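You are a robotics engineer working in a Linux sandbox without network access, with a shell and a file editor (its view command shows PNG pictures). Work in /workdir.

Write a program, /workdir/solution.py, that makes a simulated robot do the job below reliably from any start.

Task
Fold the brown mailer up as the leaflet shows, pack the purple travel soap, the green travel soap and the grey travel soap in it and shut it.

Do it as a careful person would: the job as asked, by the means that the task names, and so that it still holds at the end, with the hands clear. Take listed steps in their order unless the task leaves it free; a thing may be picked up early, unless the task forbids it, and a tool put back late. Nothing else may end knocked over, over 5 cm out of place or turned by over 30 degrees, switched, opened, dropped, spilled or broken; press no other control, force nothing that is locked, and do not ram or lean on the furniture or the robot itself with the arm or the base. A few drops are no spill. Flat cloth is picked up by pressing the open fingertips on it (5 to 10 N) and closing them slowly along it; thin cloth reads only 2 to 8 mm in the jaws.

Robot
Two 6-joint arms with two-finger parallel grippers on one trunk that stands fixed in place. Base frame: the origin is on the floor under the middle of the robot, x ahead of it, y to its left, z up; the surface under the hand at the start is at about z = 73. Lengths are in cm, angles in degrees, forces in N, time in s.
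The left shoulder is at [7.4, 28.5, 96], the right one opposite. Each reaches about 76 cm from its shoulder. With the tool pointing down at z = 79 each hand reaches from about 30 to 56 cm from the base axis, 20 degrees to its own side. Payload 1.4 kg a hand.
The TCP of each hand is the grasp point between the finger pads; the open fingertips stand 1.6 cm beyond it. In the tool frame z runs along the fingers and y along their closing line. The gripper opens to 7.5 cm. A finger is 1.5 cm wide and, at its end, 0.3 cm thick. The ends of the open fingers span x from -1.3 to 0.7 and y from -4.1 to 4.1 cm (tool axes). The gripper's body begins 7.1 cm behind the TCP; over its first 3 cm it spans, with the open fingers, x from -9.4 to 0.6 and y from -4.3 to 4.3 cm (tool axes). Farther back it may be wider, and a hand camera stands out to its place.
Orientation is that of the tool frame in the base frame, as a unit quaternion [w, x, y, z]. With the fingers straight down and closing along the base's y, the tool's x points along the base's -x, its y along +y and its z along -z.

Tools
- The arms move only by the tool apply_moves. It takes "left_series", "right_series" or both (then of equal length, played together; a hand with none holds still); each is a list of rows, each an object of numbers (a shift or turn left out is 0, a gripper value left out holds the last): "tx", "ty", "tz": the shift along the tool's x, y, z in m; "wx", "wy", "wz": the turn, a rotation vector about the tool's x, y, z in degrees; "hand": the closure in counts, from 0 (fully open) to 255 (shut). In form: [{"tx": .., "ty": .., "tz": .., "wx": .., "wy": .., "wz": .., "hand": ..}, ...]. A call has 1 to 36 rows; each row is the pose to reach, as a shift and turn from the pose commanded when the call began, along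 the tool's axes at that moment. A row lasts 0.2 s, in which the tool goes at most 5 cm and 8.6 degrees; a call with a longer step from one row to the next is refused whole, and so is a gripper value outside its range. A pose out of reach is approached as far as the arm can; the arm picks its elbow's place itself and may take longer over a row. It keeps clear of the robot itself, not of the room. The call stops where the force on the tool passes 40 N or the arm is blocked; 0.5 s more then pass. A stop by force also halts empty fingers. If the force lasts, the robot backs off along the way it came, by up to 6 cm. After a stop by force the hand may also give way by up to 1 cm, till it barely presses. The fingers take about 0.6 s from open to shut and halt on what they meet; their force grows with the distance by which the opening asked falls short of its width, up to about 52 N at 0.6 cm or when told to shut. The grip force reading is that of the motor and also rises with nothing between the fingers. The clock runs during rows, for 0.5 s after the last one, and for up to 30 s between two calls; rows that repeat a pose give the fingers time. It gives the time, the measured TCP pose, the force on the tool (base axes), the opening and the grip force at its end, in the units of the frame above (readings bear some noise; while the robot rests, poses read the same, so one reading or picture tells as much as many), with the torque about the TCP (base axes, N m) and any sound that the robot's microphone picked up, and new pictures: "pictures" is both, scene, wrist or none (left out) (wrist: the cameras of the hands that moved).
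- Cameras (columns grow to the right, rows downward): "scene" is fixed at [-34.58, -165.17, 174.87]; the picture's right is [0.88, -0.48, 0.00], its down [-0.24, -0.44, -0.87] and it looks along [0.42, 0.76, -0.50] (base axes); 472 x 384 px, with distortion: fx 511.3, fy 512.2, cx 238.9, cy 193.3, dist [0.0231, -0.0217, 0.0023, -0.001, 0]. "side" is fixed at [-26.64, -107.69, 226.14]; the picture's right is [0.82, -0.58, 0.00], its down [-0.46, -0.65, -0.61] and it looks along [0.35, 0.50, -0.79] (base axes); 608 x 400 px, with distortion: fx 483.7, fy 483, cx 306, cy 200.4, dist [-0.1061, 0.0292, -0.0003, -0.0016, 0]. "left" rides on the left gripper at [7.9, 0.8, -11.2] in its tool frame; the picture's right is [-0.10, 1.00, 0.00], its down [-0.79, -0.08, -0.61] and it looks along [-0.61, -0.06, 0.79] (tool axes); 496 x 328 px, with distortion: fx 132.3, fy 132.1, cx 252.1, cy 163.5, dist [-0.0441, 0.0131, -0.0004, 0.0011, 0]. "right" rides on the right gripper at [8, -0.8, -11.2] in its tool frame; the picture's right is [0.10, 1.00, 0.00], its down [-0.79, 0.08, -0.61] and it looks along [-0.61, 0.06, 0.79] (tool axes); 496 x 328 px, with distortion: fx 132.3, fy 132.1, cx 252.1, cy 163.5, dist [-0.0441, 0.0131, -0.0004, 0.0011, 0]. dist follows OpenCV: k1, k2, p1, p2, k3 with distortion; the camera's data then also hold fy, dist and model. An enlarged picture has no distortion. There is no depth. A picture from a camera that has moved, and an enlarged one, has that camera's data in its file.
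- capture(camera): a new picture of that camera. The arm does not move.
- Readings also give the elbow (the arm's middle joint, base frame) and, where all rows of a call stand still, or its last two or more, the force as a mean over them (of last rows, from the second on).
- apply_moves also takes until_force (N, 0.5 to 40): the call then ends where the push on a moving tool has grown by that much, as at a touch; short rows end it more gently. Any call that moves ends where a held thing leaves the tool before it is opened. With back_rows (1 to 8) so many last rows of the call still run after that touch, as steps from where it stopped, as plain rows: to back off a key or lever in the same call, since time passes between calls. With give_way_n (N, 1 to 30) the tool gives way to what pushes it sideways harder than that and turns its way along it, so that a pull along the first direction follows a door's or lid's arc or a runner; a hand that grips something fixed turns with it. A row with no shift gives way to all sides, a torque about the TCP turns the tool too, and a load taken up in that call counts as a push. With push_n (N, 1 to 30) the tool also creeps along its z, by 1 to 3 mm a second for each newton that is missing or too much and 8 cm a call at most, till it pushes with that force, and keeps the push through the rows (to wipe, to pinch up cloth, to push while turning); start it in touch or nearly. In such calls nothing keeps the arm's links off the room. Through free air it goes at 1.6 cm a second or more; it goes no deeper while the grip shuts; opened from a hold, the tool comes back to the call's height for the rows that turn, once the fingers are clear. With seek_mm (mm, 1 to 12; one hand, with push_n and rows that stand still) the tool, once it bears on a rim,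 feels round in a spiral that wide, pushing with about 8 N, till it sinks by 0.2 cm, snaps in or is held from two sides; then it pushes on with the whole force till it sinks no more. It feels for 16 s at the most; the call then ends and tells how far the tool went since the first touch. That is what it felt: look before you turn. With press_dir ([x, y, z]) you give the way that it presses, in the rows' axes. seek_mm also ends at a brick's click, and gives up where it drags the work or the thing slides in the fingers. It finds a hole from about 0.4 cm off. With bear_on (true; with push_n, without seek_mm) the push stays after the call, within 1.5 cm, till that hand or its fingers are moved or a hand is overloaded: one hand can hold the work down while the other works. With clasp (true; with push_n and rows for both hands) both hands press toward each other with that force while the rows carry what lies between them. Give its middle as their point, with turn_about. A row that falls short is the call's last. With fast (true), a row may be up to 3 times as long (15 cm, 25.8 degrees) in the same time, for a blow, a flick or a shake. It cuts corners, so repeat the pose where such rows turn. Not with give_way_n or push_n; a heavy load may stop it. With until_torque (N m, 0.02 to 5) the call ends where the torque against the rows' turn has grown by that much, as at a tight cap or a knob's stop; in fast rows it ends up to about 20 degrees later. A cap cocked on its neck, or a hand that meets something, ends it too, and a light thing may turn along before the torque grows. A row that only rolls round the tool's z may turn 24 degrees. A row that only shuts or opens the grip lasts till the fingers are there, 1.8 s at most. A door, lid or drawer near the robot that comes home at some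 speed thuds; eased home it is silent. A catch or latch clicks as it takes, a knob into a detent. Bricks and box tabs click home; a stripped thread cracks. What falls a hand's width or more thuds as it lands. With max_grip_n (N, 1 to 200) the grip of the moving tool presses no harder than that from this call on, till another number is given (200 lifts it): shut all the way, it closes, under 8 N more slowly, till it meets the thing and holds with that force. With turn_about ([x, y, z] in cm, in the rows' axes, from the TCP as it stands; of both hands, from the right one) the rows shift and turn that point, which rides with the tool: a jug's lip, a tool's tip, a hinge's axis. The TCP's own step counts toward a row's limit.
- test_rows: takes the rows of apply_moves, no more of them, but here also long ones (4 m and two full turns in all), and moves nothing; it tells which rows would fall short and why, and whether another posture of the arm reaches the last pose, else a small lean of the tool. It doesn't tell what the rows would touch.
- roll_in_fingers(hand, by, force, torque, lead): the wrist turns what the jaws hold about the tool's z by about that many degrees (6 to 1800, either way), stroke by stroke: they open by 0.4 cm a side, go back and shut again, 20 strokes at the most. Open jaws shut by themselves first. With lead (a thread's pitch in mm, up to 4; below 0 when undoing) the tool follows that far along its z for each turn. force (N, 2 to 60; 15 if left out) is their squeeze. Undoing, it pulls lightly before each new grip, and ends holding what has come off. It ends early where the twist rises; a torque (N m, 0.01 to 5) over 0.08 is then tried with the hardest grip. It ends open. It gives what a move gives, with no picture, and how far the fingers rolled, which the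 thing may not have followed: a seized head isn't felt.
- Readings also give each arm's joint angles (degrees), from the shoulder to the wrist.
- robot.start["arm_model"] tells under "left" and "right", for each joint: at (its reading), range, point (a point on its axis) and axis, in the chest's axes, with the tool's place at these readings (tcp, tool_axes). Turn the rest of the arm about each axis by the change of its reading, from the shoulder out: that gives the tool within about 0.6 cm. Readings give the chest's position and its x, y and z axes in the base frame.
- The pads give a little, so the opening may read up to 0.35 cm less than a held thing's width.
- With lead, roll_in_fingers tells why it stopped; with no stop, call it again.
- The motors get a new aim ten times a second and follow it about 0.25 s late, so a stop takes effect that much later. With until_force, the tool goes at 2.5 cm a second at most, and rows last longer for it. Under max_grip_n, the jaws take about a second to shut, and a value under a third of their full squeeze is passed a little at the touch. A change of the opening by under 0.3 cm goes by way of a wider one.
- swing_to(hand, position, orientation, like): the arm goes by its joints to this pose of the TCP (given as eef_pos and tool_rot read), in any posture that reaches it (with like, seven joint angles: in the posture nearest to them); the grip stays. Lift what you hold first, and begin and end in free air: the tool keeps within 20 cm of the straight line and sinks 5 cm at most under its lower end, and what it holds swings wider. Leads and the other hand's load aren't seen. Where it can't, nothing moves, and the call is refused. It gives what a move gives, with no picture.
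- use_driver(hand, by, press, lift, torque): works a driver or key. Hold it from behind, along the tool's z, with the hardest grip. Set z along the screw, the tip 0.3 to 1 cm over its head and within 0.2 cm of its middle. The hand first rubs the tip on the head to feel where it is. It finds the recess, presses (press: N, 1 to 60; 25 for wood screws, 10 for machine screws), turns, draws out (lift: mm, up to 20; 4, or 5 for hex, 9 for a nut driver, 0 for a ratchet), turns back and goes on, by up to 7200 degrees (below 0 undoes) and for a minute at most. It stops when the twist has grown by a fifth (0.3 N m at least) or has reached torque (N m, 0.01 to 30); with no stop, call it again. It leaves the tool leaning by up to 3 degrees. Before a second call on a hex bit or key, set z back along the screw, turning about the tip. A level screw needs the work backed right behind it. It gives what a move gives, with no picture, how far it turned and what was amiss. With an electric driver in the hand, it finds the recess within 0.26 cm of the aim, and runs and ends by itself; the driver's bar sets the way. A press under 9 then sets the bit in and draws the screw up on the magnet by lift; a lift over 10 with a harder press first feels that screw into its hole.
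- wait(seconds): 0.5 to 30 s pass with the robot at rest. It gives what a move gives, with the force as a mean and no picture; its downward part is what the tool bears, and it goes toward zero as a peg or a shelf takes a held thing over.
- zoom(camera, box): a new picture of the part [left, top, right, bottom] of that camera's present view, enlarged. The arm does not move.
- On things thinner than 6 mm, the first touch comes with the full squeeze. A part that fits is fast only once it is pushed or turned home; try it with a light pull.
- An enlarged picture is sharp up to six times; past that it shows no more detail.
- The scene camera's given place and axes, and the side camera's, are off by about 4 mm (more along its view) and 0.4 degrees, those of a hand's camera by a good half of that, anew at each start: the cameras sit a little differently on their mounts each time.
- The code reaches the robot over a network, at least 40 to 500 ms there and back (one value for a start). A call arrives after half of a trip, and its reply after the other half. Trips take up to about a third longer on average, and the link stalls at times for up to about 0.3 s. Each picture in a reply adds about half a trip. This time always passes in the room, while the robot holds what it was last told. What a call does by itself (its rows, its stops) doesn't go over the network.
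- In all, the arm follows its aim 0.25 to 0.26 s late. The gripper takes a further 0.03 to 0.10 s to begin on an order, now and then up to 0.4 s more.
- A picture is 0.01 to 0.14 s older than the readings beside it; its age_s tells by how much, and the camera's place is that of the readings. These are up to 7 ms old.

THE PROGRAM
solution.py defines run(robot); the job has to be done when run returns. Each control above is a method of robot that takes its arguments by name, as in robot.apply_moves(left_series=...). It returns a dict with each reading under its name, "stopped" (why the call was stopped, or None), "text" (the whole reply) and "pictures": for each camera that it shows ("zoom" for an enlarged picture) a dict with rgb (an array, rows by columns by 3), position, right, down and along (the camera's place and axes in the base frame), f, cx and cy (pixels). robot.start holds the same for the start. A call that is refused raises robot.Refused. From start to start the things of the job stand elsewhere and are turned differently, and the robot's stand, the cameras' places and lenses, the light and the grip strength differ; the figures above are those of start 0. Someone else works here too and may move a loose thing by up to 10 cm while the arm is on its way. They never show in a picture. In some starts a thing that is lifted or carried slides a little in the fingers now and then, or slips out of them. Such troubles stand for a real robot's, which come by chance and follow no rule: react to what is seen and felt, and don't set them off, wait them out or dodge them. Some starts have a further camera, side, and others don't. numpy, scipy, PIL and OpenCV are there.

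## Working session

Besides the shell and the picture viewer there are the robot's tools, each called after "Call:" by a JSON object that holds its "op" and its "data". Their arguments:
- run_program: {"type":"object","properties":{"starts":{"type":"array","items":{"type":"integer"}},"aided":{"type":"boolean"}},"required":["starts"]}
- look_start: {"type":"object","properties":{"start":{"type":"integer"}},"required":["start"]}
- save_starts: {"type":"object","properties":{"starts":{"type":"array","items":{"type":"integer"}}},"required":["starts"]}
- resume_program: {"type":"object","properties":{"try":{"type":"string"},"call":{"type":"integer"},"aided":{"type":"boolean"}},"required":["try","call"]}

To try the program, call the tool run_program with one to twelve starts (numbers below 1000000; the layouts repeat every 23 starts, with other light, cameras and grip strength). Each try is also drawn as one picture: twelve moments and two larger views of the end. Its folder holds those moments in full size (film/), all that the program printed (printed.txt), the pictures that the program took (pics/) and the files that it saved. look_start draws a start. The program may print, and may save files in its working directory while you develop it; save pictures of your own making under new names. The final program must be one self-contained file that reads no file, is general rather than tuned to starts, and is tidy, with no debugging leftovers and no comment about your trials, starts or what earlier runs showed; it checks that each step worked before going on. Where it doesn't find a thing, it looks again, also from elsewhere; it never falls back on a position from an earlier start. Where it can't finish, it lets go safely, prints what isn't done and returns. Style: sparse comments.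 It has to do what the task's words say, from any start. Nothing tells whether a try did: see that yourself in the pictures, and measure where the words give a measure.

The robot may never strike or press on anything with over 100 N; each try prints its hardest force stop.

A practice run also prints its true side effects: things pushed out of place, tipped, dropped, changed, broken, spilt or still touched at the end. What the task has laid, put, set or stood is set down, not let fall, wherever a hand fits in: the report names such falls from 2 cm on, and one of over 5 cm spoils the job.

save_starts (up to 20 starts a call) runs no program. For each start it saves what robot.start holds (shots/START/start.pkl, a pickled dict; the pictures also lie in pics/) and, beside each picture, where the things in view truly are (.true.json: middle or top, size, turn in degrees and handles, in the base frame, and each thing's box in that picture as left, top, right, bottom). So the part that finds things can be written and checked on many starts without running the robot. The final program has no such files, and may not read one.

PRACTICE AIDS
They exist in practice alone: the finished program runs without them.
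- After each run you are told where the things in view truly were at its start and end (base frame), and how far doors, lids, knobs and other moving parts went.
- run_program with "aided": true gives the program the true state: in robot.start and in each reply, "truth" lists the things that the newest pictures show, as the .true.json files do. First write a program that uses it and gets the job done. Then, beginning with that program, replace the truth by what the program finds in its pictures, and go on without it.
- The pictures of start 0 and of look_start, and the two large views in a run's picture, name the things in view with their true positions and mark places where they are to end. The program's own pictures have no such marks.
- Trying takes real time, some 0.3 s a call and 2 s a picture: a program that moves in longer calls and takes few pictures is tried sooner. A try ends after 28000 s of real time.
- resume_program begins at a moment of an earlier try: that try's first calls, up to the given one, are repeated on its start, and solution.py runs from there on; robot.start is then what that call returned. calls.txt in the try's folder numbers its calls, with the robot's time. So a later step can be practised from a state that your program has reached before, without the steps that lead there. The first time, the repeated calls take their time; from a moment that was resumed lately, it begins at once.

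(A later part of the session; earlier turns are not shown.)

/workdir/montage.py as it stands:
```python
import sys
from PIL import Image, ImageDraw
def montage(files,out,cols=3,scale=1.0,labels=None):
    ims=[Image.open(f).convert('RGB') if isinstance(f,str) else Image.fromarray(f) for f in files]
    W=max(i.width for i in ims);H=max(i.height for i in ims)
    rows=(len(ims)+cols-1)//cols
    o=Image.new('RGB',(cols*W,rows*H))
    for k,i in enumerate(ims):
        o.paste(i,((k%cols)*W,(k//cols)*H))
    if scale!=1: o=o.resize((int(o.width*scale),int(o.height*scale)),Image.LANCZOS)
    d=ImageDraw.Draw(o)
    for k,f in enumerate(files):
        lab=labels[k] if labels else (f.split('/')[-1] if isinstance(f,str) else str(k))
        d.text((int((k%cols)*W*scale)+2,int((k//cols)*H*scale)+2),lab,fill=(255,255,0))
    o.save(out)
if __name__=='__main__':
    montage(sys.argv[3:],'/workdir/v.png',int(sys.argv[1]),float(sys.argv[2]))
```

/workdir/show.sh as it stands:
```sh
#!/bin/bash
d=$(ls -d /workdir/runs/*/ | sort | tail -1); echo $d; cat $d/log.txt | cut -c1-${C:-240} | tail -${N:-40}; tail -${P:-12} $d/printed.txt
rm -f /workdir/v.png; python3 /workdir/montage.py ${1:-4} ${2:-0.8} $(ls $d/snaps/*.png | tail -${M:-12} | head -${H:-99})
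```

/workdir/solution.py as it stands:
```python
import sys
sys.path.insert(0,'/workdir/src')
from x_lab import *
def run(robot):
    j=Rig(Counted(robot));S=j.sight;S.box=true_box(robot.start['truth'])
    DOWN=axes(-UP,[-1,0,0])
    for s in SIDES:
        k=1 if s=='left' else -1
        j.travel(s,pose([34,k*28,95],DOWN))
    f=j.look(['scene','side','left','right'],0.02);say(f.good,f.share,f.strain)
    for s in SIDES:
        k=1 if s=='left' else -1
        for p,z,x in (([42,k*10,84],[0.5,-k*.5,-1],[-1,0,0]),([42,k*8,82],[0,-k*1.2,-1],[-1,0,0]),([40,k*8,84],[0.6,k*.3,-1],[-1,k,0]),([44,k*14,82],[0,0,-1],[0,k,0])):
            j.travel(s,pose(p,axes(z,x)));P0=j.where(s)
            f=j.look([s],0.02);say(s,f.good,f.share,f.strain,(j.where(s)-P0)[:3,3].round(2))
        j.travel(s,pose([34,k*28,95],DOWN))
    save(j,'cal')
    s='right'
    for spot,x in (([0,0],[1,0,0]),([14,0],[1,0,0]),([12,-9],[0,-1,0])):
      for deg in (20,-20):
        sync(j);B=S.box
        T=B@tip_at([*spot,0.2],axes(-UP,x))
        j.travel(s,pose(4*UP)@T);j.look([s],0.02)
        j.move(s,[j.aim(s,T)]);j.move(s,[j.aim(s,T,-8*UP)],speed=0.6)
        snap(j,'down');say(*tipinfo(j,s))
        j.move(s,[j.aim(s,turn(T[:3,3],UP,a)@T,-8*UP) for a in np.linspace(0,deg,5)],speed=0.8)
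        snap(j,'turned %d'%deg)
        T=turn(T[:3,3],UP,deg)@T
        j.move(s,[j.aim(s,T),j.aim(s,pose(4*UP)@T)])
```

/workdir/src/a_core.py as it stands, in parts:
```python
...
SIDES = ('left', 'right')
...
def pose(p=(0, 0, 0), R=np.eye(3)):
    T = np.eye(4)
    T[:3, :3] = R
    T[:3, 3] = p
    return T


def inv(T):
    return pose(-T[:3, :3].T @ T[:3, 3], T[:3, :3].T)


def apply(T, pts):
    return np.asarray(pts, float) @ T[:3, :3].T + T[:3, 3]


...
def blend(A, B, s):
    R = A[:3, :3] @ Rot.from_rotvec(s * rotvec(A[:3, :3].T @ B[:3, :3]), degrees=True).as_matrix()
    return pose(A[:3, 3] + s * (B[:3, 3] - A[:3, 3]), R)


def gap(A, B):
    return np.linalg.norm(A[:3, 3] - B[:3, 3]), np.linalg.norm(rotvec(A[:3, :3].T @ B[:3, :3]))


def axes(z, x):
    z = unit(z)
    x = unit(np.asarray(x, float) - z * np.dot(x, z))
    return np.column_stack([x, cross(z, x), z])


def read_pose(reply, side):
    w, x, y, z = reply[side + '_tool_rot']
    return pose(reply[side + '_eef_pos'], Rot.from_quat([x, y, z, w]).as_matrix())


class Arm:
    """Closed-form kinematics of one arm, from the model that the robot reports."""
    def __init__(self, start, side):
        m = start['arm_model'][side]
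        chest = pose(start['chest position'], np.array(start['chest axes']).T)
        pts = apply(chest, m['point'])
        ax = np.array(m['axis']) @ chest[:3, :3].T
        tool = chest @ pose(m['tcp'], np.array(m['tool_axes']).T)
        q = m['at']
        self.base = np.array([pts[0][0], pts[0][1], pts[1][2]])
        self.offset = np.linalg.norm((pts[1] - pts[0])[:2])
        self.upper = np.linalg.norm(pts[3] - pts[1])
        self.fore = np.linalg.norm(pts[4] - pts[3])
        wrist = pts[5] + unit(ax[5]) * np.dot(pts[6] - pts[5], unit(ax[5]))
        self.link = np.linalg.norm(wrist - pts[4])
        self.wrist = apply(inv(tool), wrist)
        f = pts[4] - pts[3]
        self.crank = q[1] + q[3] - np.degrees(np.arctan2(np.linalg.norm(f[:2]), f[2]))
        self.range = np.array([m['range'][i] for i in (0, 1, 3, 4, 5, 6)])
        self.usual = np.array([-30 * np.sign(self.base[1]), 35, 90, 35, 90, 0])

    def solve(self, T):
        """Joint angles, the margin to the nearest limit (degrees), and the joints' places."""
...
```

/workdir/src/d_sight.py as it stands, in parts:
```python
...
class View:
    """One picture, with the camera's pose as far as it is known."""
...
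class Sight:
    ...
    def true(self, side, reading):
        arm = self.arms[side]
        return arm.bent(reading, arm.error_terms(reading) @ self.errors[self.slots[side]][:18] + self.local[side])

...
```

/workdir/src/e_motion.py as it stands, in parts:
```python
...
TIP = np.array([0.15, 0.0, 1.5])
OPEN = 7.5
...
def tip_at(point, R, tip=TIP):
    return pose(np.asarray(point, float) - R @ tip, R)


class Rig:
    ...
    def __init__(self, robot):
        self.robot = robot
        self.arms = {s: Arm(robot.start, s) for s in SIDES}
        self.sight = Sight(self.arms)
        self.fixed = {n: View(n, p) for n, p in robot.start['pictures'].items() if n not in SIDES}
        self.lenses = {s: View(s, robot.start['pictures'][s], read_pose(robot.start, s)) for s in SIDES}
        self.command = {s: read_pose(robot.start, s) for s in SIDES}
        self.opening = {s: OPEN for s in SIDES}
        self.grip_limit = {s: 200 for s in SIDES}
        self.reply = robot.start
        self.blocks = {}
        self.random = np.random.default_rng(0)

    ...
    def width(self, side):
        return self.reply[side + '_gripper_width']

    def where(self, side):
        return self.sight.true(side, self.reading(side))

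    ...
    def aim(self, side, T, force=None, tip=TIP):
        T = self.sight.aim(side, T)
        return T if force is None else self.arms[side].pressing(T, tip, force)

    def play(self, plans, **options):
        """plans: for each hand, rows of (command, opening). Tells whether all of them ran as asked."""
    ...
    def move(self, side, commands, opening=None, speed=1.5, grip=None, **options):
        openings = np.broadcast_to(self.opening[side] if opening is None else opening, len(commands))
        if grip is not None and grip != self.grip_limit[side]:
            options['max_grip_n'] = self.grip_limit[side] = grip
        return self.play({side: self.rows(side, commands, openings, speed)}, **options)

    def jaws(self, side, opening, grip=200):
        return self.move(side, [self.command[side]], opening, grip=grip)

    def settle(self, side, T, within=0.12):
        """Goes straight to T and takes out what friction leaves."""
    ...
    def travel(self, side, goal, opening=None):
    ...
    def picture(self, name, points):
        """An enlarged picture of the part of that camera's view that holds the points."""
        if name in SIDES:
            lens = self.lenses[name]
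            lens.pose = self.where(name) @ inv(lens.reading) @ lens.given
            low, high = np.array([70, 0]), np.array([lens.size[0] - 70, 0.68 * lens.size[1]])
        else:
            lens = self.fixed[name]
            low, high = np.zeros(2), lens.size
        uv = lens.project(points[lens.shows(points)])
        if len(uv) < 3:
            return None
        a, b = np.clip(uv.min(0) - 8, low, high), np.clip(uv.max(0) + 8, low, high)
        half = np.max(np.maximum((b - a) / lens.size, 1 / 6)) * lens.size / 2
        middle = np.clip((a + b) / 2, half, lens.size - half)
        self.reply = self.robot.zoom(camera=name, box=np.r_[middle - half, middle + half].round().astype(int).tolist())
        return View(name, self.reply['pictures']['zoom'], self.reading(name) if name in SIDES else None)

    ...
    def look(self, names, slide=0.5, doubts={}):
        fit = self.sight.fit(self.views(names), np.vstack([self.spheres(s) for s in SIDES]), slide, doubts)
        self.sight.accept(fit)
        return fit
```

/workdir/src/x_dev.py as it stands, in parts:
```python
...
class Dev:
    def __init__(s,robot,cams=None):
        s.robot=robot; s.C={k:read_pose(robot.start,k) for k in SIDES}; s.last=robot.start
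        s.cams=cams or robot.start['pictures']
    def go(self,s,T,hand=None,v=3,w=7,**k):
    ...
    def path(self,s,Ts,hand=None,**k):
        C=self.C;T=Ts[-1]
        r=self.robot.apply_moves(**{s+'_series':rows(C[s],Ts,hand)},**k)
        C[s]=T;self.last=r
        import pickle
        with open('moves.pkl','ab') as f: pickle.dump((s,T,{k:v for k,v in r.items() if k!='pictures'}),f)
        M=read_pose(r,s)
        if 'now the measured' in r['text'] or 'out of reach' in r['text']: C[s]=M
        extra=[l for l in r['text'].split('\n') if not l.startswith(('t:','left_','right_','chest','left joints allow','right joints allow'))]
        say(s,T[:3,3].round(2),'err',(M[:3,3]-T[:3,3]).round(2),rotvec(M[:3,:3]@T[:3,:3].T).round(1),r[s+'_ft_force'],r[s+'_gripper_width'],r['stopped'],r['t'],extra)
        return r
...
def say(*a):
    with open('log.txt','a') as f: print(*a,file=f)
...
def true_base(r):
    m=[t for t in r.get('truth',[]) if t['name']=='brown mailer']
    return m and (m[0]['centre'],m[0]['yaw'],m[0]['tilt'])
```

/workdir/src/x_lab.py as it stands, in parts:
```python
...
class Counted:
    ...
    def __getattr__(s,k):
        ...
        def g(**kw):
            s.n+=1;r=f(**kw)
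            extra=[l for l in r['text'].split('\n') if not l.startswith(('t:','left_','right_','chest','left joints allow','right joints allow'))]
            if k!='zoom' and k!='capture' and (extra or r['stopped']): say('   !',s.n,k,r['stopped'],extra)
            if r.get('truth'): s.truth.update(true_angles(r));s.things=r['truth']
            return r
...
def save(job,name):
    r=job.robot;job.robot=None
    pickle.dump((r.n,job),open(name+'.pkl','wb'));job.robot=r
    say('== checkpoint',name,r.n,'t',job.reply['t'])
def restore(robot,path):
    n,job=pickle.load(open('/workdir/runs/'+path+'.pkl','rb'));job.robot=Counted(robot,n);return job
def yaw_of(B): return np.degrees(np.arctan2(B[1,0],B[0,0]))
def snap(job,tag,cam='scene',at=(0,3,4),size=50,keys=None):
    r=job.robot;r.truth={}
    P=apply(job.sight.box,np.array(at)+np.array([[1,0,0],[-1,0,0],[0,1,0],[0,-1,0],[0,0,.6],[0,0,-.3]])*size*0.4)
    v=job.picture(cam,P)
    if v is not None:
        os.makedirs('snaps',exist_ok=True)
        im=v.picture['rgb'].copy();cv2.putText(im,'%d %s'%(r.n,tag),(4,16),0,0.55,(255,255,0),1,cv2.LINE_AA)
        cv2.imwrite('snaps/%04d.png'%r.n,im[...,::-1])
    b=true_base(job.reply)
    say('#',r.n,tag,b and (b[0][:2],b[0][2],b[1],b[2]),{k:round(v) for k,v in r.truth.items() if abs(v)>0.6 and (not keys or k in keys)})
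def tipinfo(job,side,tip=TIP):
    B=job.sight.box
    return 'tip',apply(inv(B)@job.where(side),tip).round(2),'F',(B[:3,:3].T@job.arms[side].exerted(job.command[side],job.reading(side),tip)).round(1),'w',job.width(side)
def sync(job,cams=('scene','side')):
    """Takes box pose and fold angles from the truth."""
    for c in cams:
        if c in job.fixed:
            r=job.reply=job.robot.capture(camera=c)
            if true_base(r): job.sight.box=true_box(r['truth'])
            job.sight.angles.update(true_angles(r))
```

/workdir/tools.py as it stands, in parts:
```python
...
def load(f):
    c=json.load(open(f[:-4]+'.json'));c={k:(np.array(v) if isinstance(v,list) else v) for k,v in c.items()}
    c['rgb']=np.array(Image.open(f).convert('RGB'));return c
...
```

```bash
cd /workdir; cat runs/028*/pics/000_scene.json; echo; cat runs/028*/pics/00[3-4]_zoom.json; echo
python3 - <<'EOF'
s=open('src/e_motion.py').read()
s=s.replace('''        self.reply = self.robot.zoom(camera=name, box=np.r_[middle - half, middle + half].round().astype(int).tolist())
        return View(name, self.reply['pictures']['zoom'],''','''        reply = self.robot.zoom(camera=name, box=np.r_[middle - half, middle + half].round().astype(int).tolist())
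        return View(name, reply['pictures']['zoom'],''')
open('src/e_motion.py','w').write(s)
s=open('src/x_lab.py').read()
s=s.replace("if r.get('truth'): s.truth","s.last=r\n            if r.get('truth'): s.truth").replace("b=true_base(job.reply)","b=true_base(r.last)").replace("r=job.reply=job.robot.capture","r=job.robot.capture")
open('src/x_lab.py','w').write(s)
EOF
cat > dry.py <<'EOF'
"""Dry run of solution.py on an ideal kinematic robot without pictures."""
import sys,os,pickle,json,runpy,time
sys.path.insert(0,'/workdir/src')
from a_core import *
class Mock:
    class Refused(Exception): pass
    def __init__(s,n):
        s.start=pickle.load(open(f'/workdir/shots/{n}/start.pkl','rb'))
        s.start['truth']=json.load(open(f'/workdir/shots/{n}/pics/000_scene.true.json'))['things']
        s.T={k:read_pose(s.start,k) for k in SIDES};s.w={k:7.5 for k in SIDES};s.t=0;s.A={k:Arm(s.start,k) for k in SIDES}
    def reply(s):
        r=dict(stopped=None,text='',t=round(s.t,1),pictures={})
        for k in SIDES:
            x,y,z,w=Rot.from_matrix(s.T[k][:3,:3]).as_quat()
            r.update({k+'_eef_pos':s.T[k][:3,3].copy(),k+'_tool_rot':[w,x,y,z],k+'_gripper_width':s.w[k],k+'_ft_force':[0,0,0],k+'_grip_force':0})
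        return r
    def apply_moves(s,**kw):
        txt=''
        for k in SIDES:
            rows=kw.get(k+'_series')
            if not rows: continue
            assert len(rows)<=36;T0=last=s.T[k];low=99
            for r in rows:
                T=T0@pose(100*np.array([r['tx'],r['ty'],r['tz']]),Rot.from_rotvec([r['wx'],r['wy'],r['wz']],degrees=True).as_matrix())
                d,a=gap(last,T);assert d<=5 and a<=8.6,(d,a);last=T
                q,m,_=s.A[k].solve(T)
                if m<low: low,ql=m,q
            if low<3: txt+='MARGIN %s %.1f %s'%(k,low,ql.round())
            s.T[k]=T;s.w[k]=round(7.5*(1-r['hand']/255),2);n=len(rows)
        s.t+=.5+.2*n;r=s.reply();r['text']=txt;return r
    def wait(s,seconds): s.t+=seconds;return s.reply()
    def capture(s,camera): return dict(stopped=None,text='',pictures={camera:s.start['pictures'][camera]})
    def zoom(s,camera,box):
        p=dict(s.start['pictures'][camera]);p['rgb']=p['rgb']*0
        if camera in SIDES:
            D=s.T[camera]@inv(read_pose(s.start,camera));p['position']=apply(D,p['position'])
            for k in ('right','down','along'): p[k]=D[:3,:3]@p[k]
        return dict(stopped=None,text='',pictures={'zoom':p})
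if __name__=='__main__':
    os.system('rm -rf /tmp/dry;mkdir -p /tmp/dry');os.chdir('/tmp/dry');os.environ['DRY']='1'
    m=Mock(int(sys.argv[1]));import x_lab;x_lab.MOCK=m;t=time.time()
    try: runpy.run_path('/workdir/solution.py')['run'](m)
    finally: os.system("grep -v '^#' log.txt | grep -E '!|==' | cut -c1-200 | tail -30");print('robot time',round(m.t),'cpu',round(time.time()-t))
EOF
python3 - <<'EOF'
s=open('/workdir/src/x_lab.py').read()
s=s.replace("job.robot=Counted(robot,n);return job","""job.robot=Counted(robot,n)
    if os.environ.get('DRY'): robot.T=dict(job.command);robot.w=dict(job.opening);job.reply=robot.reply()
    return job""")
open('/workdir/src/x_lab.py','w').write(s)
EOF
python3 dry.py 14
```

```text
{"position": [67.38, -81.29, 194.08], "right": [0.9688, 0.2479, 0.0], "down": [0.207, -0.8089, -0.5503], "along": [-0.1364, 0.5331, -0.835], "f": 457.9, "cx": 238.9, "cy": 193.3, "fy": 458.7, "dist": [0.0231, -0.0217, 0.0023, -0.001, 0], "model": "radial", "age_s": 0.086}
{"position": [67.38, -81.29, 194.08], "right": [0.9688, 0.2479, 0.0], "down": [0.207, -0.8089, -0.5503], "along": [-0.1364, 0.5331, -0.835], "f": 1155.1, "cx": 176.3, "cy": 182.2, "age_s": 0.108}{"position": [-81.85, -185.07, 234.88], "right": [0.8139, -0.581, 0.0], "down": [-0.328, -0.4595, -0.8254], "along": [0.4795, 0.6718, -0.5645], "f": 2877.1, "cx": 279.9, "cy": 117.1, "age_s": 0.097}
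   ! 27 apply_moves None ['']
   ! 29 apply_moves None ['']
   ! 30 apply_moves None ['']
   ! 32 apply_moves None ['']
   ! 34 apply_moves None ['']
   ! 37 apply_moves None ['']
   ! 39 apply_moves None ['']
   ! 40 apply_moves None ['']
   ! 42 apply_moves None ['MARGIN right 2.6 [ 37.  78.  38.  66.  89. -38.]']
   ! 44 apply_moves None ['MARGIN right 0.7 [ 37.  73.  32.  74.  90. -38.]']
   ! 47 apply_moves None ['MARGIN right 2.2 [ 36.  71.  37.  72.  90. -42.]']
   ! 49 apply_moves None ['']
   ! 50 apply_moves None ['']
   ! 52 apply_moves None ['']
   ! 54 apply_moves None ['']
   ! 57 apply_moves None ['']
   ! 59 apply_moves None ['']
   ! 60 apply_moves None ['']
   ! 62 apply_moves None ['']
   ! 64 apply_moves None ['']
   ! 67 apply_moves None ['']
   ! 69 apply_moves None ['']
   ! 70 apply_moves None ['']
   ! 72 apply_moves None ['']
   ! 74 apply_moves None ['']
   ! 77 apply_moves None ['']
   ! 79 apply_moves None ['']
   ! 80 apply_moves None ['']
   ! 82 apply_moves None ['']
   ! 84 apply_moves None ['']
robot time 87 cpu 3
```

```bash
cd /workdir; sed -i "s/if not l.startswith(('t:'/if l and not l.startswith(('t:'/" src/x_lab.py
sed -i 's/for spot,x in (.*/for spot,x in (([2,0],[1,-1,0]),([14,0],[1,-1,0]),([12,-9],[0,-1,0])):/; s/axes(-UP,x))$/axes(-UP-0.3*np.array(x),x),np.array([.5,0,1.5]))/' solution.py; python3 dry.py 14
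```

```text
== checkpoint cal 24 t 36.2
robot time 87 cpu 3
```

Call:
{"op": "run_program", "data": {"starts": [14], "aided": true}}

```text
start 14: the program ran to its end; ended at 100 s after 84 calls; force stops 0; side effects: none; picture: runs/029_start14/film.png
truly, at the start (base frame, cm): brown mailer middle [46.9, -2.9, 73.1], turned -85.0 degrees; travel soap middle [42.4, 25.9, 73.9], turned 11.0 degrees; brown mailer inside top [47.3, -2.8, 73.3], turned -85.0 degrees; travel soap middle [54.5, 37.3, 73.9], turned 102.0 degrees; travel soap middle [49.8, -45.8, 73.9], turned -98.0 degrees; brown mailer left front ear middle [36.9, 8.7, 73.1], turned to -0.0 degrees (shut 90.0, open 0.0); brown mailer left wall top middle [45.2, 15.0, 73.1], turned to 0.0 degrees (shut 90.0, open 0.0); brown mailer left inner wall middle [44.9, 19.0, 73.1], turned to 0.0 degrees (shut 90.0, open 0.0); brown mailer left outer wall middle [45.6, 11.1, 73.1], turned to -0.0 degrees (shut 90.0, open 0.0); brown mailer front wall middle [37.9, -3.7, 73.1], turned to -0.0 degrees (shut 90.0, open 0.0); brown mailer right front ear middle [39.1, -16.0, 73.1], turned to -0.0 degrees (shut 90.0, open 0.0); brown mailer left back ear middle [54.6, 10.3, 73.1], turned to 0.0 degrees (shut 90.0, open 0.0); brown mailer right outer wall middle [48.1, -16.8, 73.1], turned to -0.0 degrees (shut 90.0, open 0.0); brown mailer right wall top middle [48.5, -20.8, 73.1], turned to 0.0 degrees (shut 90.0, open 0.0); brown mailer right inner wall middle [48.8, -24.7, 73.1], turned to 0.0 degrees (shut 90.0, open 0.0); brown mailer back wall middle [55.9, -2.0, 73.1], turned to -0.0 degrees (shut 90.0, open 0.0)
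truly, at the end (base frame, cm): brown mailer middle [47.4, -2.8, 73.2], turned -87.0 degrees; travel soap middle [42.4, 25.9, 73.9], turned 11.0 degrees; brown mailer inside top [47.8, -2.8, 73.3], turned -87.0 degrees; travel soap middle [54.5, 37.3, 73.9], turned 102.0 degrees; travel soap middle [49.8, -45.8, 73.9], turned -98.0 degrees; brown mailer right front ear middle [39.1, -15.6, 73.2], turned to 0.0 degrees (shut 90.0, open 0.0); brown mailer right outer wall middle [48.0, -16.8, 73.2], turned to 0.0 degrees (shut 90.0, open 0.0); brown mailer right wall top middle [48.2, -20.8, 73.2], turned to 0.2 degrees (shut 90.0, open 0.0); brown mailer front wall middle [38.4, -3.2, 73.2], turned to 0.0 degrees (shut 90.0, open 0.0); brown mailer right inner wall middle [48.4, -24.7, 73.2], turned to -0.0 degrees (shut 90.0, open 0.0); brown mailer right back ear middle [56.9, -14.8, 73.2], turned to 0.0 degrees (shut 90.0, open 0.0); brown mailer back wall middle [56.4, -2.4, 73.2], turned to -0.0 degrees (shut 90.0, open 0.0); brown mailer left front ear middle [37.9, 9.1, 73.2], turned to 0.0 degrees (shut 90.0, open 0.0); brown mailer left inner wall middle [46.3, 19.1, 73.2], turned to -0.0 degrees (shut 90.0, open 0.0); brown mailer right lid wing middle [65.8, -13.9, 73.2], turned to 0.0 degrees (shut 90.0, open 0.0); brown mailer left outer wall middle [46.7, 11.2, 73.2], turned to 0.0 degrees (shut 90.0, open 0.0)
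truly, parts that move: brown mailer left front ear turns from 90 (shut) to 0 (open) degrees: -0 at the start, -0 to -0 on the way, 0 at the end; brown mailer left wall top turns from 90 (shut) to 0 (open) degrees: 0 at the start, 0 to 0 on the way, 0 at the end; brown mailer left inner wall turns from 90 (shut) to 0 (open) degrees: 0 at the start, 0 to 0 on the way, -0 at the end; brown mailer left outer wall turns from 90 (shut) to 0 (open) degrees: -0 at the start, -0 to -0 on the way, 0 at the end; brown mailer front wall turns from 90 (shut) to 0 (open) degrees: -0 at the start, -0 to -0 on the way, 0 at the end; brown mailer right front ear turns from 90 (shut) to 0 (open) degrees: -0 at the start, -0 to -0 on the way, 0 at the end; brown mailer left back ear turns from 90 (shut) to 0 (open) degrees: 0 at the start, 0 to 0 on the way, 0 at the end; brown mailer right outer wall turns from 90 (shut) to 0 (open) degrees: -0 at the start, -0 to -0 on the way, 0 at the end
```

```bash
cd /workdir; ./show.sh
```

```text
/workdir/runs/029_start14/
799 0.9226327944572749 4.924643522549556
left 222 0.925 2.455922618889686 [ 0.01  0.57 -0.25]
left 181 0.9141414141414141 1.2392401340845898 [-0.12 -0.33 -0.05]
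left 171 0.9144385026737968 1.7083019022236163 [0.19 0.14 0.04]
left 151 0.94375 3.0074299440654557 [-0.21 -0.44  0.1 ]
right 245 0.9607843137254902 5.145557639820738 [ 0.17 -0.38 -0.61]
right 155 0.856353591160221 2.1844723266168073 [-0.    0.16 -0.11]
right 207 0.9672897196261683 2.6265543983771398 [ 0.06 -0.07  0.02]
right 157 0.9289940828402367 2.0969145027077567 [0.01 0.29 0.18]
== checkpoint cal 24 t 40.6
# 31 down ([46.9, -2.9], 73.1, -85.0, 0) {}
tip [1.95 0.15 0.4 ] F [-0.3  0.3 -8.7] w 7.49
# 33 turned 20 ([46.8, -2.9], 73.1, -85.0, 0) {}
# 41 down ([46.8, -2.9], 73.1, -85.0, 0) {}
tip [1.85 0.2  0.35] F [-0.1  0.  -8.1] w 7.49
# 43 turned -20 ([46.8, -2.9], 73.1, -85.0, 0) {}
# 51 down ([46.8, -2.9], 73.1, -85.0, 0) {}
tip [13.77  0.11  0.39] F [-0.1  0.1 -8.3] w 7.49
# 53 turned 20 ([46.4, -3.0], 73.1, -83.0, 0) {}
# 61 down ([46.4, -3.0], 73.1, -83.0, 0) {}
tip [13.94  0.19  0.35] F [-0.3  0.2 -8.4] w 7.49
# 63 turned -20 ([47.4, -2.8], 73.1, -87.0, 0) {}
# 71 down ([47.4, -2.8], 73.2, -87.0, 0) {}
tip [11.93 -8.74  0.28] F [ 0.1  0.1 -8.1] w 7.49
# 73 turned 20 ([47.4, -2.8], 73.2, -87.0, 0) {}
# 81 down ([47.3, -2.9], 73.2, -87.0, 0) {}
tip [12.16 -8.68  0.33] F [-0.1 -0.  -8.2] w 7.49
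# 83 turned -20 ([47.3, -2.9], 73.2, -87.0, 0) {}
```

```bash
cd /workdir; cat > src/f_fold.py <<'EOF'
from e_motion import *

SIDE_OF = {1: 'right', -1: 'left'}
LETTER = {1: 'R', -1: 'L'}


def heading(T):
    return np.degrees(np.arctan2(T[1, 0], T[0, 0]))


def wrap(degrees):
    return (degrees + 180) % 360 - 180


def on_table(x, y, yaw):
    return pose([x, y, TABLE], rot(UP, yaw))


def on_wall(k, angle, x, r, off):
    """A point of the front (k = -1) or back wall: r from its crease, off outside its middle plane."""
    c, s = np.cos(np.radians(angle)), np.sin(np.radians(angle))
    return np.array([x, k * (5.4 + r * c + off * s), CARD / 2 + r * s - off * c])


class Folder(Rig):
    """The single folds. Poses are written for the box's right side; k = -1 mirrors them."""

    def tool(self, k, point, z, x, tip=TIP):
        m = np.array([k, 1, 1])
        return self.sight.box @ tip_at(m * point, axes(m * z, m * x), tip)

    def push(self, k, force):
        return self.sight.box[:3, :3] @ (np.array([k, 1, 1]) * force)

    def park(self, side):
        k = 1 if side == 'left' else -1
        self.travel(side, pose([33, 31 * k, 93], axes([0.35, -0.35 * k, -1], [-1, 0.5 * k, 0])))

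    def drag(self, goal, force=8.0):
        """One stroke with a fingertip of each hand on the card."""
        box = self.sight.box
        angle = wrap(heading(goal) - heading(box))
        spots, R = {}, {}
        for side, k in zip(SIDES, (1, -1)):
            spots[side] = apply(inv(box), box[:3, 3] + rot(UP, -angle / 2) @ [0, 8 * k, 0.25])
            R[side] = axes([0.45, -0.6 * k, -1], [-1, 0, 0])
            self.travel(side, tip_at(apply(box, spots[side]) + 2.5 * UP, R[side]), 0)
        plans = {side: [] for side in SIDES}
        count = 2 + int(max(gap(box, goal)[0], abs(angle) / 7) / 0.8)
        for side in SIDES:
            way = [apply(blend(box, goal, s), spots[side]) for s in np.linspace(0, 1, count)]
            pull = 0.36 * force * (way[-1] - way[0]) / max(np.linalg.norm(way[-1] - way[0]), 0.5)
            stages = [(way[0] + 1.2 * UP, 0 * UP), (way[0], 0 * UP), (way[0], -force / 2 * UP), (way[0], -force * UP),
                      (way[0], pull / 2 - force * UP)] + [(p, pull - force * UP) for p in way + way[-1:]]
            stages += [(way[-1], -force * UP), (way[-1], -force / 2 * UP), (way[-1], 0 * UP), (way[-1] + 3 * UP, 0 * UP)]
            plans[side] = [(self.aim(side, tip_at(p, R[side]), f), 0) for p, f in stages]
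        self.play(plans)
        self.sight.box = goal

    def pry(self, k, inner, roll, lean=0.7):
        """One fingertip pins the card at inner; the other grips the edge beyond it and lifts it by friction."""
        side = SIDE_OF[k]

        def jaws_at(height, angle, width):
            R = rot([0, -1, 0], angle)
            tip = np.array([0.55, k * (width / 2 + 0.1), 1.5])
            return self.tool(k, [*inner, height], R @ [0, lean, -1], R @ [0, -1, 0], tip), tip

        def pressed(angle, width, force):
            T, tip = jaws_at(CARD, angle, width)
            return self.aim(side, T, -force * UP, tip)

        self.travel(side, jaws_at(4, -2, OPEN)[0], OPEN)
        self.look([side], 0.3)
        self.settle(side, jaws_at(1.2, -2, OPEN)[0])
        self.move(side, [pose(-1.2 * UP) @ self.command[side], pressed(-1, OPEN, 12)], speed=0.7)
        self.mark('down', side, jaws_at(0, 0, OPEN)[1])
        self.jaws(side, 0, grip=4)
        width = self.width(side)
        self.mark('shut', side, jaws_at(0, 0, width)[1])
        self.move(side, [pressed(a, width, 10) for a in np.linspace(0, roll, 9)], speed=1.3)
        self.mark('rolled', side, jaws_at(0, 0, width)[1])
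        self.move(side, [pressed(roll, OPEN, 1)], OPEN, speed=0.8, grip=200)
        self.move(side, [self.aim(side, jaws_at(2.5, roll - 8, OPEN)[0]), self.aim(side, jaws_at(7, 15, OPEN)[0])])
        self.mark('up')

    def hold(self, k, spot, z, x, force):
        side = SIDE_OF[k]
        T = self.tool(k, [*spot, CARD], z, x)
        self.travel(side, pose(-4 * T[:3, 2]) @ T, 0)
        self.move(side, [self.aim(side, pose(UP) @ T), self.aim(side, pose(-0.2 * UP) @ T), self.aim(side, T, -force * UP)], speed=0.9)
        self.held = side, T

    def unhold(self):
        side, T = self.held
        self.move(side, [self.aim(side, T), self.aim(side, pose(UP - 5 * T[:3, 2]) @ T)], speed=1.2)

    def mark(self, *a):
        pass
EOF
cat >> src/x_lab.py <<'EOF'
from f_fold import *
CAM=dict(cam='scene',at=(0,3,4),size=50)
def _mark(job,tag,side=None,tip=TIP):
    snap(job,tag,**CAM)
    if side: say('     ',*tipinfo(job,side,tip))
Folder.mark=_mark
EOF
cat > solution.py <<'EOF'
import sys
sys.path.insert(0,'/workdir/src')
from x_lab import *
def run(robot):
    j=restore(robot,'029_start14/cal');j.__class__=Folder;S=j.sight
    for g in ((44,0,-60),(44,0,-90),(44,0,-90)):
        j.drag(on_table(*g));j.mark('drag');sync(j)
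    j.park('left');save(j,'dragged')
    CAM.update(at=(13,6,2),size=30)
    j.pry(1,(9,9),50);sync(j)
    CAM.update(at=(18,0,2),size=30)
    j.pry(1,(18.2,0),50);sync(j)
    j.park('right')
    CAM.update(at=(-18,0,2),size=30,cam='side')
    j.pry(-1,(18.2,0),50);sync(j)
    save(j,'pried')
EOF
python3 dry.py 14
```

```text
== checkpoint dragged 45 t 23.4
   ! 54 apply_moves None ['MARGIN right 0.4 [ 40.  90.  31.  60. 139.  24.]']
   ! 56 apply_moves None ['MARGIN right 1.1 [ 40.  88.  34.  58. 140.  24.]']
== checkpoint pried 90 t 68.8
robot time 69 cpu 1
```

Call:
{"op": "resume_program", "data": {"try": "029_start14", "call": 24, "aided": true}}

```text
start 14: the program ran to its end; ended at 137 s after 69 calls; force stops 0; side effects: none; picture: runs/030_start14/film.png
truly, at the start (base frame, cm): brown mailer middle [46.9, -2.9, 73.1], turned -85.0 degrees; travel soap middle [42.4, 25.9, 73.9], turned 11.0 degrees; brown mailer inside top [47.3, -2.8, 73.3], turned -85.0 degrees; travel soap middle [54.5, 37.3, 73.9], turned 102.0 degrees; travel soap middle [49.8, -45.8, 73.9], turned -98.0 degrees; brown mailer left front ear middle [36.9, 8.7, 73.1], turned to -0.0 degrees (shut 90.0, open 0.0); brown mailer left wall top middle [45.2, 15.0, 73.1], turned to 0.0 degrees (shut 90.0, open 0.0); brown mailer left inner wall middle [44.9, 19.0, 73.1], turned to 0.0 degrees (shut 90.0, open 0.0); brown mailer left outer wall middle [45.6, 11.1, 73.1], turned to -0.0 degrees (shut 90.0, open 0.0); brown mailer front wall middle [37.9, -3.7, 73.1], turned to -0.0 degrees (shut 90.0, open 0.0); brown mailer right front ear middle [39.1, -16.0, 73.1], turned to -0.0 degrees (shut 90.0, open 0.0); brown mailer left back ear middle [54.6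, 10.3, 73.1], turned to 0.0 degrees (shut 90.0, open 0.0); brown mailer right outer wall middle [48.1, -16.8, 73.1], turned to -0.0 degrees (shut 90.0, open 0.0); brown mailer right wall top middle [48.5, -20.8, 73.1], turned to 0.0 degrees (shut 90.0, open 0.0); brown mailer right inner wall middle [48.8, -24.7, 73.1], turned to 0.0 degrees (shut 90.0, open 0.0); brown mailer back wall middle [55.9, -2.0, 73.1], turned to -0.0 degrees (shut 90.0, open 0.0)
truly, at the end (base frame, cm): brown mailer middle [45.7, -1.5, 73.2], turned -78.0 degrees; travel soap middle [43.0, 28.5, 73.9], turned 2.0 degrees; brown mailer inside top [46.0, -1.4, 73.3], turned -78.0 degrees; travel soap middle [54.5, 37.3, 73.9], turned 102.0 degrees; travel soap middle [49.8, -45.8, 73.9], turned -98.0 degrees; brown mailer left inner wall middle [41.2, 20.0, 73.1], turned to 0.0 degrees (shut 90.0, open 0.0); brown mailer left wall top middle [42.0, 16.1, 73.2], turned to -0.0 degrees (shut 90.0, open 0.0); brown mailer left outer wall middle [42.8, 12.2, 73.2], turned to 0.0 degrees (shut 90.0, open 0.0); brown mailer left front ear middle [34.4, 8.8, 73.2], turned to 0.2 degrees (shut 90.0, open 0.0); brown mailer left back ear middle [51.9, 12.5, 73.2], turned to 0.3 degrees (shut 90.0, open 0.0); brown mailer left lid wing middle [60.7, 13.8, 73.2], turned to 0.4 degrees (shut 90.0, open 0.0); brown mailer right front ear middle [39.5, -15.4, 73.2], turned to 0.0 degrees (shut 90.0, open 0.0); brown mailer front wall middle [36.8, -3.3, 73.2], turned to 0.2 degrees (shut 90.0, open 0.0); brown mailer back wall middle [54.5, 0.3, 73.2], turned to -0.0 degrees (shut 90.0, open 0.0); brown mailer right inner wall middle [50.1, -22.8, 74.1], turned to 17.0 degrees (shut 90.0, open 0.0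); brown mailer right wall top middle [49.3, -19.1, 73.2], turned to -1.3 degrees (shut 90.0, open 0.0)
truly, parts that move: brown mailer left front ear turns from 90 (shut) to 0 (open) degrees: -0 at the start, -0 to 0.2 on the way, 0.2 at the end; brown mailer left wall top turns from 90 (shut) to 0 (open) degrees: 0 at the start, -0.2 to 0 on the way, -0 at the end; brown mailer left inner wall turns from 90 (shut) to 0 (open) degrees: 0 at the start, 0 to 0.2 on the way, 0 at the end; brown mailer left outer wall turns from 90 (shut) to 0 (open) degrees: -0 at the start, -0 to 0.4 on the way, 0 at the end; brown mailer front wall turns from 90 (shut) to 0 (open) degrees: -0 at the start, -0 to 0.2 on the way, 0.2 at the end; brown mailer right front ear turns from 90 (shut) to 0 (open) degrees: -0 at the start, -0 to -0 on the way, 0 at the end; brown mailer left back ear turns from 90 (shut) to 0 (open) degrees: 0 at the start, 0 to 0.3 on the way, 0.3 at the end; brown mailer right outer wall turns from 90 (shut) to 0 (open) degrees: -0 at the start, -1.1 to 0.1 on the way, 0.1 at the end
```

```bash
cd /workdir; ./show.sh
```

```text
/workdir/runs/030_start14/
# 30 drag ([45.6, -0.3], 73.1, -74.0, 0) {}
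# 36 drag ([45.2, -0.4], 73.2, -77.0, 0) {}
# 42 drag ([45.0, -0.4], 73.2, -79.0, 0) {}
== checkpoint dragged 45 t 68.5
# 53 down ([45.0, -0.4], 73.2, -79.0, 0) {}
      tip [ 9.11  8.87 -0.1 ] F [  0.4  -1.  -10.7] w 7.49
# 55 shut ([45.0, -0.7], 73.2, -79.0, 0) {}
      tip [ 9.66  8.82 -0.07] F [  1.   -1.  -10.5] w 5.76
# 57 rolled ([45.0, -0.9], 73.2, -79.0, 0) {'ear_bR': 1}
      tip [ 8.55  8.88 -0.81] F [ 0.2 -0.7 -7.6] w 3.5
# 60 up ([45.0, -0.8], 73.2, -79.0, 0) {'ear_bR': 1}
# 68 down ([45.0, -0.8], 73.2, -79.0, 0) {'ear_bR': 1}
      tip [18.24 -0.16  0.11] F [  0.1  -0.3 -11.5] w 7.49
# 70 shut ([45.0, -0.9], 73.2, -79.0, 0) {'ear_bR': 1}
      tip [18.38 -0.18  0.1 ] F [  0.4  -0.3 -11.3] w 6.96
# 72 rolled ([45.0, -0.8], 73.2, -79.0, 0) {'innerR': 47, 'topR': 4, 'ear_bR': 1}
      tip [17.98 -0.05  0.3 ] F [ 0.4  0.2 -9.2] w 6.65
# 75 up ([45.2, 0.4], 73.2, -79.0, 0) {'innerR': 16, 'topR': -1, 'ear_bR': 1}
# 84 down ([45.4, 0.1], 73.2, -80.0, 0) {'innerR': 17}
      tip [-18.37   1.57   1.39] F [  3.    1.4 -17.6] w 7.46
# 86 shut ([45.4, 0.1], 73.2, -79.0, 0) {'innerR': 17, 'topR': -1}
      tip [-22.96  -0.07   0.17] F [ -0.3  -0.5 -12.1] w 0.0
# 88 rolled ([45.6, -1.4], 73.2, -79.0, 0) {'innerR': 17}
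      tip [-18.49  -0.17   0.14] F [ 0.7 -0.5 -8.7] w 0.0
# 91 up ([45.7, -1.5], 73.2, -78.0, 0) {'innerR': 17, 'topR': -1}
== checkpoint pried 93 t 136.2
```

```bash
cd /workdir; python3 - <<'EOF'
s=open('src/f_fold.py').read()
a=s.index('    def drag(');b=s.index('    def pry(')
s=s[:a]+'''    def drag(self, goal, force=6.0):
        """One stroke with a fingertip of each hand on the card."""
        box = self.sight.box
        angle = wrap(heading(goal) - heading(box))
        spots, R = {}, {}
        for side, k in zip(SIDES, (1, -1)):
            spots[side] = apply(inv(box), box[:3, 3] + rot(UP, -angle / 2) @ [0, 11.5 * k, 0.25])
            R[side] = axes([0.45, -0.6 * k, -1], [-1, 0, 0])
            self.travel(side, tip_at(apply(box, spots[side]) + 2.5 * UP, R[side]), 0)

        def play(stages):
            self.play({s: [(self.aim(s, tip_at(p, R[s]), f), 0) for p, f in stages(s)] for s in SIDES})

        def tips():
            return {s: apply(self.where(s), TIP) * [1, 1, 0] + (TABLE + 0.25) * UP for s in SIDES}

        play(lambda s: [(apply(box, spots[s]) + h * UP, -f * force * UP) for h, f in ((1.2, 0), (0, 0), (0, 0.5), (0, 1))])
        spots = {s: apply(inv(box), p) for s, p in tips().items()}
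        count = 2 + int(max(gap(box, goal)[0], abs(angle) / 5) / 1.0)
        play(lambda s: [(apply(blend(box, goal, u), spots[s]), -force * UP) for u in np.linspace(0, 1, count)])
        lead = {s: np.zeros(3) for s in SIDES}
        for _ in range(4):
            miss = {s: apply(goal, spots[s]) - p for s, p in tips().items()}
            self.note('miss', [m.round(2) for m in miss.values()])
            if max(map(np.linalg.norm, miss.values())) < 0.4:
                break
            play(lambda s: [(apply(goal, spots[s]) + lead[s] + u * miss[s], -force * UP) for u in (0.33, 0.67, 1)])
            lead = {s: lead[s] + miss[s] for s in SIDES}
        now = tips()
        play(lambda s: [(apply(goal, spots[s]) + lead[s] + u * (now[s] - apply(goal, spots[s]) - lead[s]), -force * UP)
                        for u in (0.3, 0.6, 1)] + [(now[s] + h * UP, -f * force * UP) for h, f in ((0, 0.5), (0, 0), (1.5, 0), (4, 0))])
        self.sight.box = goal

    def carry(self, side, grasp, goal):
        self.travel(side, pose(6 * UP) @ grasp, OPEN)
        self.move(side, [self.aim(side, grasp)])
        self.jaws(side, 0, grip=15)
        self.move(side, [self.aim(side, pose(5 * UP) @ T) for T in (grasp, goal)] + [self.aim(side, goal)], speed=3)
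        self.jaws(side, OPEN)
        self.move(side, [self.aim(side, pose(6 * UP) @ goal)])

'''+s[b:]
s=s.replace("def pry(self, k, inner, roll, lean=0.7):","def pry(self, k, inner, roll, lean=0.7, span=OPEN, dip=-4):")
s=s.replace("jaws_at(4, -2, OPEN)[0], OPEN)","jaws_at(4, dip, span)[0], span)").replace("jaws_at(1.2, -2, OPEN)","jaws_at(1.4, dip, span)").replace("pressed(-1, OPEN, 12)","pressed(dip, span, 12)").replace("jaws_at(0, 0, OPEN)","jaws_at(0, 0, span)")
s=s.replace("np.linspace(0, roll, 9)","np.linspace(dip, roll, 9)")
s+='''
    def note(self, *a):
        pass
'''
open('src/f_fold.py','w').write(s)
EOF
echo "Folder.note=lambda j,*a: say('     ',*a)" >> src/x_lab.py
cat > solution.py <<'EOF'
import sys
sys.path.insert(0,'/workdir/src')
from x_lab import *
def run(robot):
    j=restore(robot,'029_start14/cal');j.__class__=Folder;S=j.sight
    R=axes(-UP,rot(UP,11)@[-1,0,0])
    j.carry('left',tip_at([42.4,25.9,73.4],R,np.array([-1,0,1.5])),tip_at([42,47,73.4],R,np.array([-1,0,1.5])))
    for g in ((44,0,-55),(41,0,-90),(41,0,-90)):
        j.drag(on_table(*g));j.mark('drag');sync(j)
    j.park('left');save(j,'dragged')
    CAM.update(at=(13,6,2),size=30)
    j.pry(1,(9.8,9),50,0.5,6.0);sync(j)
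    CAM.update(at=(18,0,2),size=30)
    j.pry(1,(18.2,0),50,0.5);sync(j)
    j.park('right')
    CAM.update(at=(-18,0,2),size=30,cam='side')
    j.pry(-1,(18.2,0),50,0.5);sync(j)
    save(j,'pried')
    j.pry(-1,(9,9),50,0.5);sync(j)
EOF
python3 dry.py 14
```

```text
== checkpoint dragged 60 t 40.5
   ! 69 apply_moves None ['MARGIN right -4.8 [ 40.  97.  14.  80. 136.  36.]']
   ! 71 apply_moves None ['MARGIN right -4.0 [ 40.  97.  14.  80. 137.  35.]']
== checkpoint pried 105 t 85.5
   ! 113 apply_moves None ['MARGIN left -7.3 [-41.  97.  14.  80.  44. -36.]']
   ! 115 apply_moves None ['MARGIN left -6.5 [-40.  97.  14.  80.  43. -36.]']
robot time 99 cpu 1
```

Call:
{"op": "resume_program", "data": {"try": "029_start14", "call": 24, "aided": true}}

```text
start 14: the program ran to its end; ended at 185 s after 107 calls; force stops 0; side effects: none; picture: runs/031_start14/film.png
truly, at the start (base frame, cm): brown mailer middle [46.9, -2.9, 73.1], turned -85.0 degrees; travel soap middle [42.4, 25.9, 73.9], turned 11.0 degrees; brown mailer inside top [47.3, -2.8, 73.3], turned -85.0 degrees; travel soap middle [54.5, 37.3, 73.9], turned 102.0 degrees; travel soap middle [49.8, -45.8, 73.9], turned -98.0 degrees; brown mailer left front ear middle [36.9, 8.7, 73.1], turned to -0.0 degrees (shut 90.0, open 0.0); brown mailer left wall top middle [45.2, 15.0, 73.1], turned to 0.0 degrees (shut 90.0, open 0.0); brown mailer left inner wall middle [44.9, 19.0, 73.1], turned to 0.0 degrees (shut 90.0, open 0.0); brown mailer left outer wall middle [45.6, 11.1, 73.1], turned to -0.0 degrees (shut 90.0, open 0.0); brown mailer front wall middle [37.9, -3.7, 73.1], turned to -0.0 degrees (shut 90.0, open 0.0); brown mailer right front ear middle [39.1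, -16.0, 73.1], turned to -0.0 degrees (shut 90.0, open 0.0); brown mailer left back ear middle [54.6, 10.3, 73.1], turned to 0.0 degrees (shut 90.0, open 0.0); brown mailer right outer wall middle [48.1, -16.8, 73.1], turned to -0.0 degrees (shut 90.0, open 0.0); brown mailer right wall top middle [48.5, -20.8, 73.1], turned to 0.0 degrees (shut 90.0, open 0.0); brown mailer right inner wall middle [48.8, -24.7, 73.1], turned to 0.0 degrees (shut 90.0, open 0.0); brown mailer back wall middle [55.9, -2.0, 73.1], turned to -0.0 degrees (shut 90.0, open 0.0)
truly, at the end (base frame, cm): brown mailer middle [41.1, -1.9, 73.2], turned -87.0 degrees; travel soap middle [42.0, 46.9, 73.9], turned 11.0 degrees; brown mailer inside top [41.5, -1.9, 73.3], turned -87.0 degrees; travel soap middle [54.5, 37.3, 73.9], turned 102.0 degrees; travel soap middle [49.8, -45.8, 73.9], turned -98.0 degrees; brown mailer left back ear middle [49.4, 10.9, 73.2], turned to 0.5 degrees (shut 90.0, open 0.0); brown mailer left outer wall middle [40.5, 12.1, 73.2], turned to 0.1 degrees (shut 90.0, open 0.0); brown mailer left wall top middle [40.3, 16.0, 73.2], turned to -1.3 degrees (shut 90.0, open 0.0); brown mailer left lid wing middle [58.4, 10.8, 73.2], turned to 0.2 degrees (shut 90.0, open 0.0); brown mailer left inner wall middle [40.1, 19.8, 74.2], turned to 17.7 degrees (shut 90.0, open 0.0); brown mailer back wall middle [50.1, -1.5, 73.2], turned to -0.0 degrees (shut 90.0, open 0.0); brown mailer lid middle [59.0, -1.1, 73.2], turned to 0.0 degrees (shut 90.0, open 0.0); brown mailer left front ear middle [31.6, 10.0, 73.2], turned to 0.1 degrees (shut 90.0, open 0.0); brown mailer front wall middle [32.1, -2.3, 73.1], turned to -0.0 degrees (shut 90.0, open 0.0); brown mailer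 right inner wall middle [42.1, -23.7, 74.2], turned to 18.4 degrees (shut 90.0, open 0.0); brown mailer tuck flap middle [67.5, -0.7, 73.2], turned to 0.0 degrees (shut 90.0, open 0.0)
truly, parts that move: brown mailer left front ear turns from 90 (shut) to 0 (open) degrees: -0 at the start, -0 to 0.1 on the way, 0.1 at the end; brown mailer left wall top turns from 90 (shut) to 0 (open) degrees: 0 at the start, -5.1 to 2.8 on the way, -1.3 at the end; brown mailer left inner wall turns from 90 (shut) to 0 (open) degrees: 0 at the start, -0.1 to 49.5 on the way, 17.7 at the end; brown mailer left outer wall turns from 90 (shut) to 0 (open) degrees: -0 at the start, -1.1 to 0.2 on the way, 0.1 at the end; brown mailer front wall turns from 90 (shut) to 0 (open) degrees: -0 at the start, -0 to 0.1 on the way, -0 at the end; brown mailer right front ear turns from 90 (shut) to 0 (open) degrees: -0 at the start, -0 to 0.1 on the way, 0.1 at the end; brown mailer left back ear turns from 90 (shut) to 0 (open) degrees: 0 at the start, 0 to 0.5 on the way, 0.5 at the end; brown mailer right outer wall turns from 90 (shut) to 0 (open) degrees: -0 at the start, -1 to 0.1 on the way, 0.1 at the end
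```

```bash
cd /workdir; N=60 ./show.sh
```

```text
/workdir/runs/031_start14/
      miss [array([-1.84, -0.21,  0.  ]), array([0.99, 0.78, 0.  ])]
      miss [array([-0.34, -0.51,  0.  ]), array([0.08, 0.14, 0.  ])]
      miss [array([-0.14, -0.43,  0.  ]), array([-0.03,  0.06,  0.  ])]
      miss [array([-0.13, -0.38,  0.  ]), array([-0.03,  0.06,  0.  ])]
# 42 drag ([44.9, 0.2], 73.2, -61.0, 0) {}
      miss [array([1.27, 0.06, 0.  ]), array([-2.13,  0.49,  0.  ])]
      miss [array([0.68, 0.25, 0.  ]), array([-0.24,  0.21,  0.  ])]
      miss [array([0.53, 0.21, 0.  ]), array([0.02, 0.12, 0.  ])]
      miss [array([0.32, 0.16, 0.  ]), array([0.16, 0.04, 0.  ])]
# 53 drag ([41.9, -0.8], 73.1, -82.0, 0) {}
      miss [array([0.62, 0.63, 0.  ]), array([-2.19,  0.61,  0.  ])]
      miss [array([0.42, 0.06, 0.  ]), array([-0.37,  0.12,  0.  ])]
      miss [array([0.39, 0.03, 0.  ]), array([-0.11,  0.08,  0.  ])]
# 63 drag ([41.1, -0.3], 73.2, -87.0, 0) {}
== checkpoint dragged 66 t 96.4
# 73 down ([41.1, -0.3], 73.2, -87.0, 0) {}
      tip [10.19  8.82  0.07] F [ -0.7  -0.1 -11.4] w 5.95
# 75 shut ([41.1, -0.5], 73.2, -87.0, 0) {}
      tip [10.68  8.8   0.05] F [ -0.   -0.1 -11.4] w 4.63
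# 77 rolled ([41.1, -0.3], 73.2, -87.0, 0) {'ear_bR': 46}
      tip [9.82 8.99 0.3 ] F [-0.  -0.6 -9. ] w 4.08
# 80 up ([41.1, -0.3], 73.2, -87.0, 0) {'ear_bR': 11}
# 88 down ([41.1, -0.3], 73.2, -87.0, 0) {'ear_bR': 11}
      tip [18.41 -0.24  0.26] F [ -0.7   0.  -11. ] w 7.44
# 90 shut ([41.1, -0.6], 73.2, -87.0, 0) {'ear_bR': 11}
      tip [19.21 -0.17  0.22] F [ -1.    0.3 -12.2] w 6.48
# 92 rolled ([41.1, -0.6], 73.2, -87.0, 0) {'innerR': 50, 'topR': 3, 'ear_bR': 11}
      tip [18.46 -0.15  0.52] F [-0.4 -0.2 -9.5] w 6.48
# 95 up ([41.1, 0.2], 73.2, -87.0, 0) {'innerR': 18, 'topR': -2, 'ear_bR': 11}
# 107 down ([41.1, 0.2], 73.2, -87.0, 0) {'innerR': 18, 'topR': -2}
      tip [-18.47  -0.28   0.25] F [  0.8  -0.1 -11.2] w 7.46
# 109 shut ([41.1, 0.4], 73.2, -87.0, 0) {'innerR': 18, 'topR': -1}
      tip [-19.36  -0.16   0.21] F [  1.2   0.2 -12.7] w 6.36
# 111 rolled ([41.3, 0.3], 73.2, -86.0, 0) {'innerL': 50, 'topL': 3, 'innerR': 18, 'topR': -1}
      tip [-18.34  -0.23   0.59] F [ -0.1   0.4 -10.1] w 6.36
# 114 up ([41.4, -0.8], 73.2, -87.0, 0) {'innerL': 17, 'topL': -2, 'innerR': 18, 'topR': -1}
== checkpoint pried 116 t 164.4
# 122 down ([41.4, -0.8], 73.2, -87.0, 0) {'topL': -2, 'innerL': 17, 'innerR': 18}
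      tip [-9.33  8.7   0.  ] F [  0.5  -0.6 -10.7] w 7.46
# 124 shut ([41.5, -0.1], 73.2, -86.0, 0) {'topL': -1, 'innerL': 18, 'innerR': 18}
      tip [-10.37   8.68  -0.04] F [  0.1  -0.2 -11.4] w 5.52
   ! 125 apply_moves None ["left hand out of reach, approached as far as the arm can: row 10 (row 10: the arm can't take that pose from this posture; short by 0.4 cm and 3.0 degrees)"]
# 126 rolled ([41.5, -0.4], 73.2, -86.0, 0) {'topL': -1, 'innerL': 18, 'ear_bR': 11}
      tip [-8.98  8.41 -1.12] F [0. 0. 0.] w 1.92
   ! 127 apply_moves None ["left hand out of reach, approached as far as the arm can: row 2 (row 2: the arm can't take that pose from this posture; short by 0.6 cm and 1.0 degrees)"]
# 129 up ([41.1, -1.9], 73.2, -87.0, 0) {'topL': -1, 'innerL': 18, 'innerR': 18}
```

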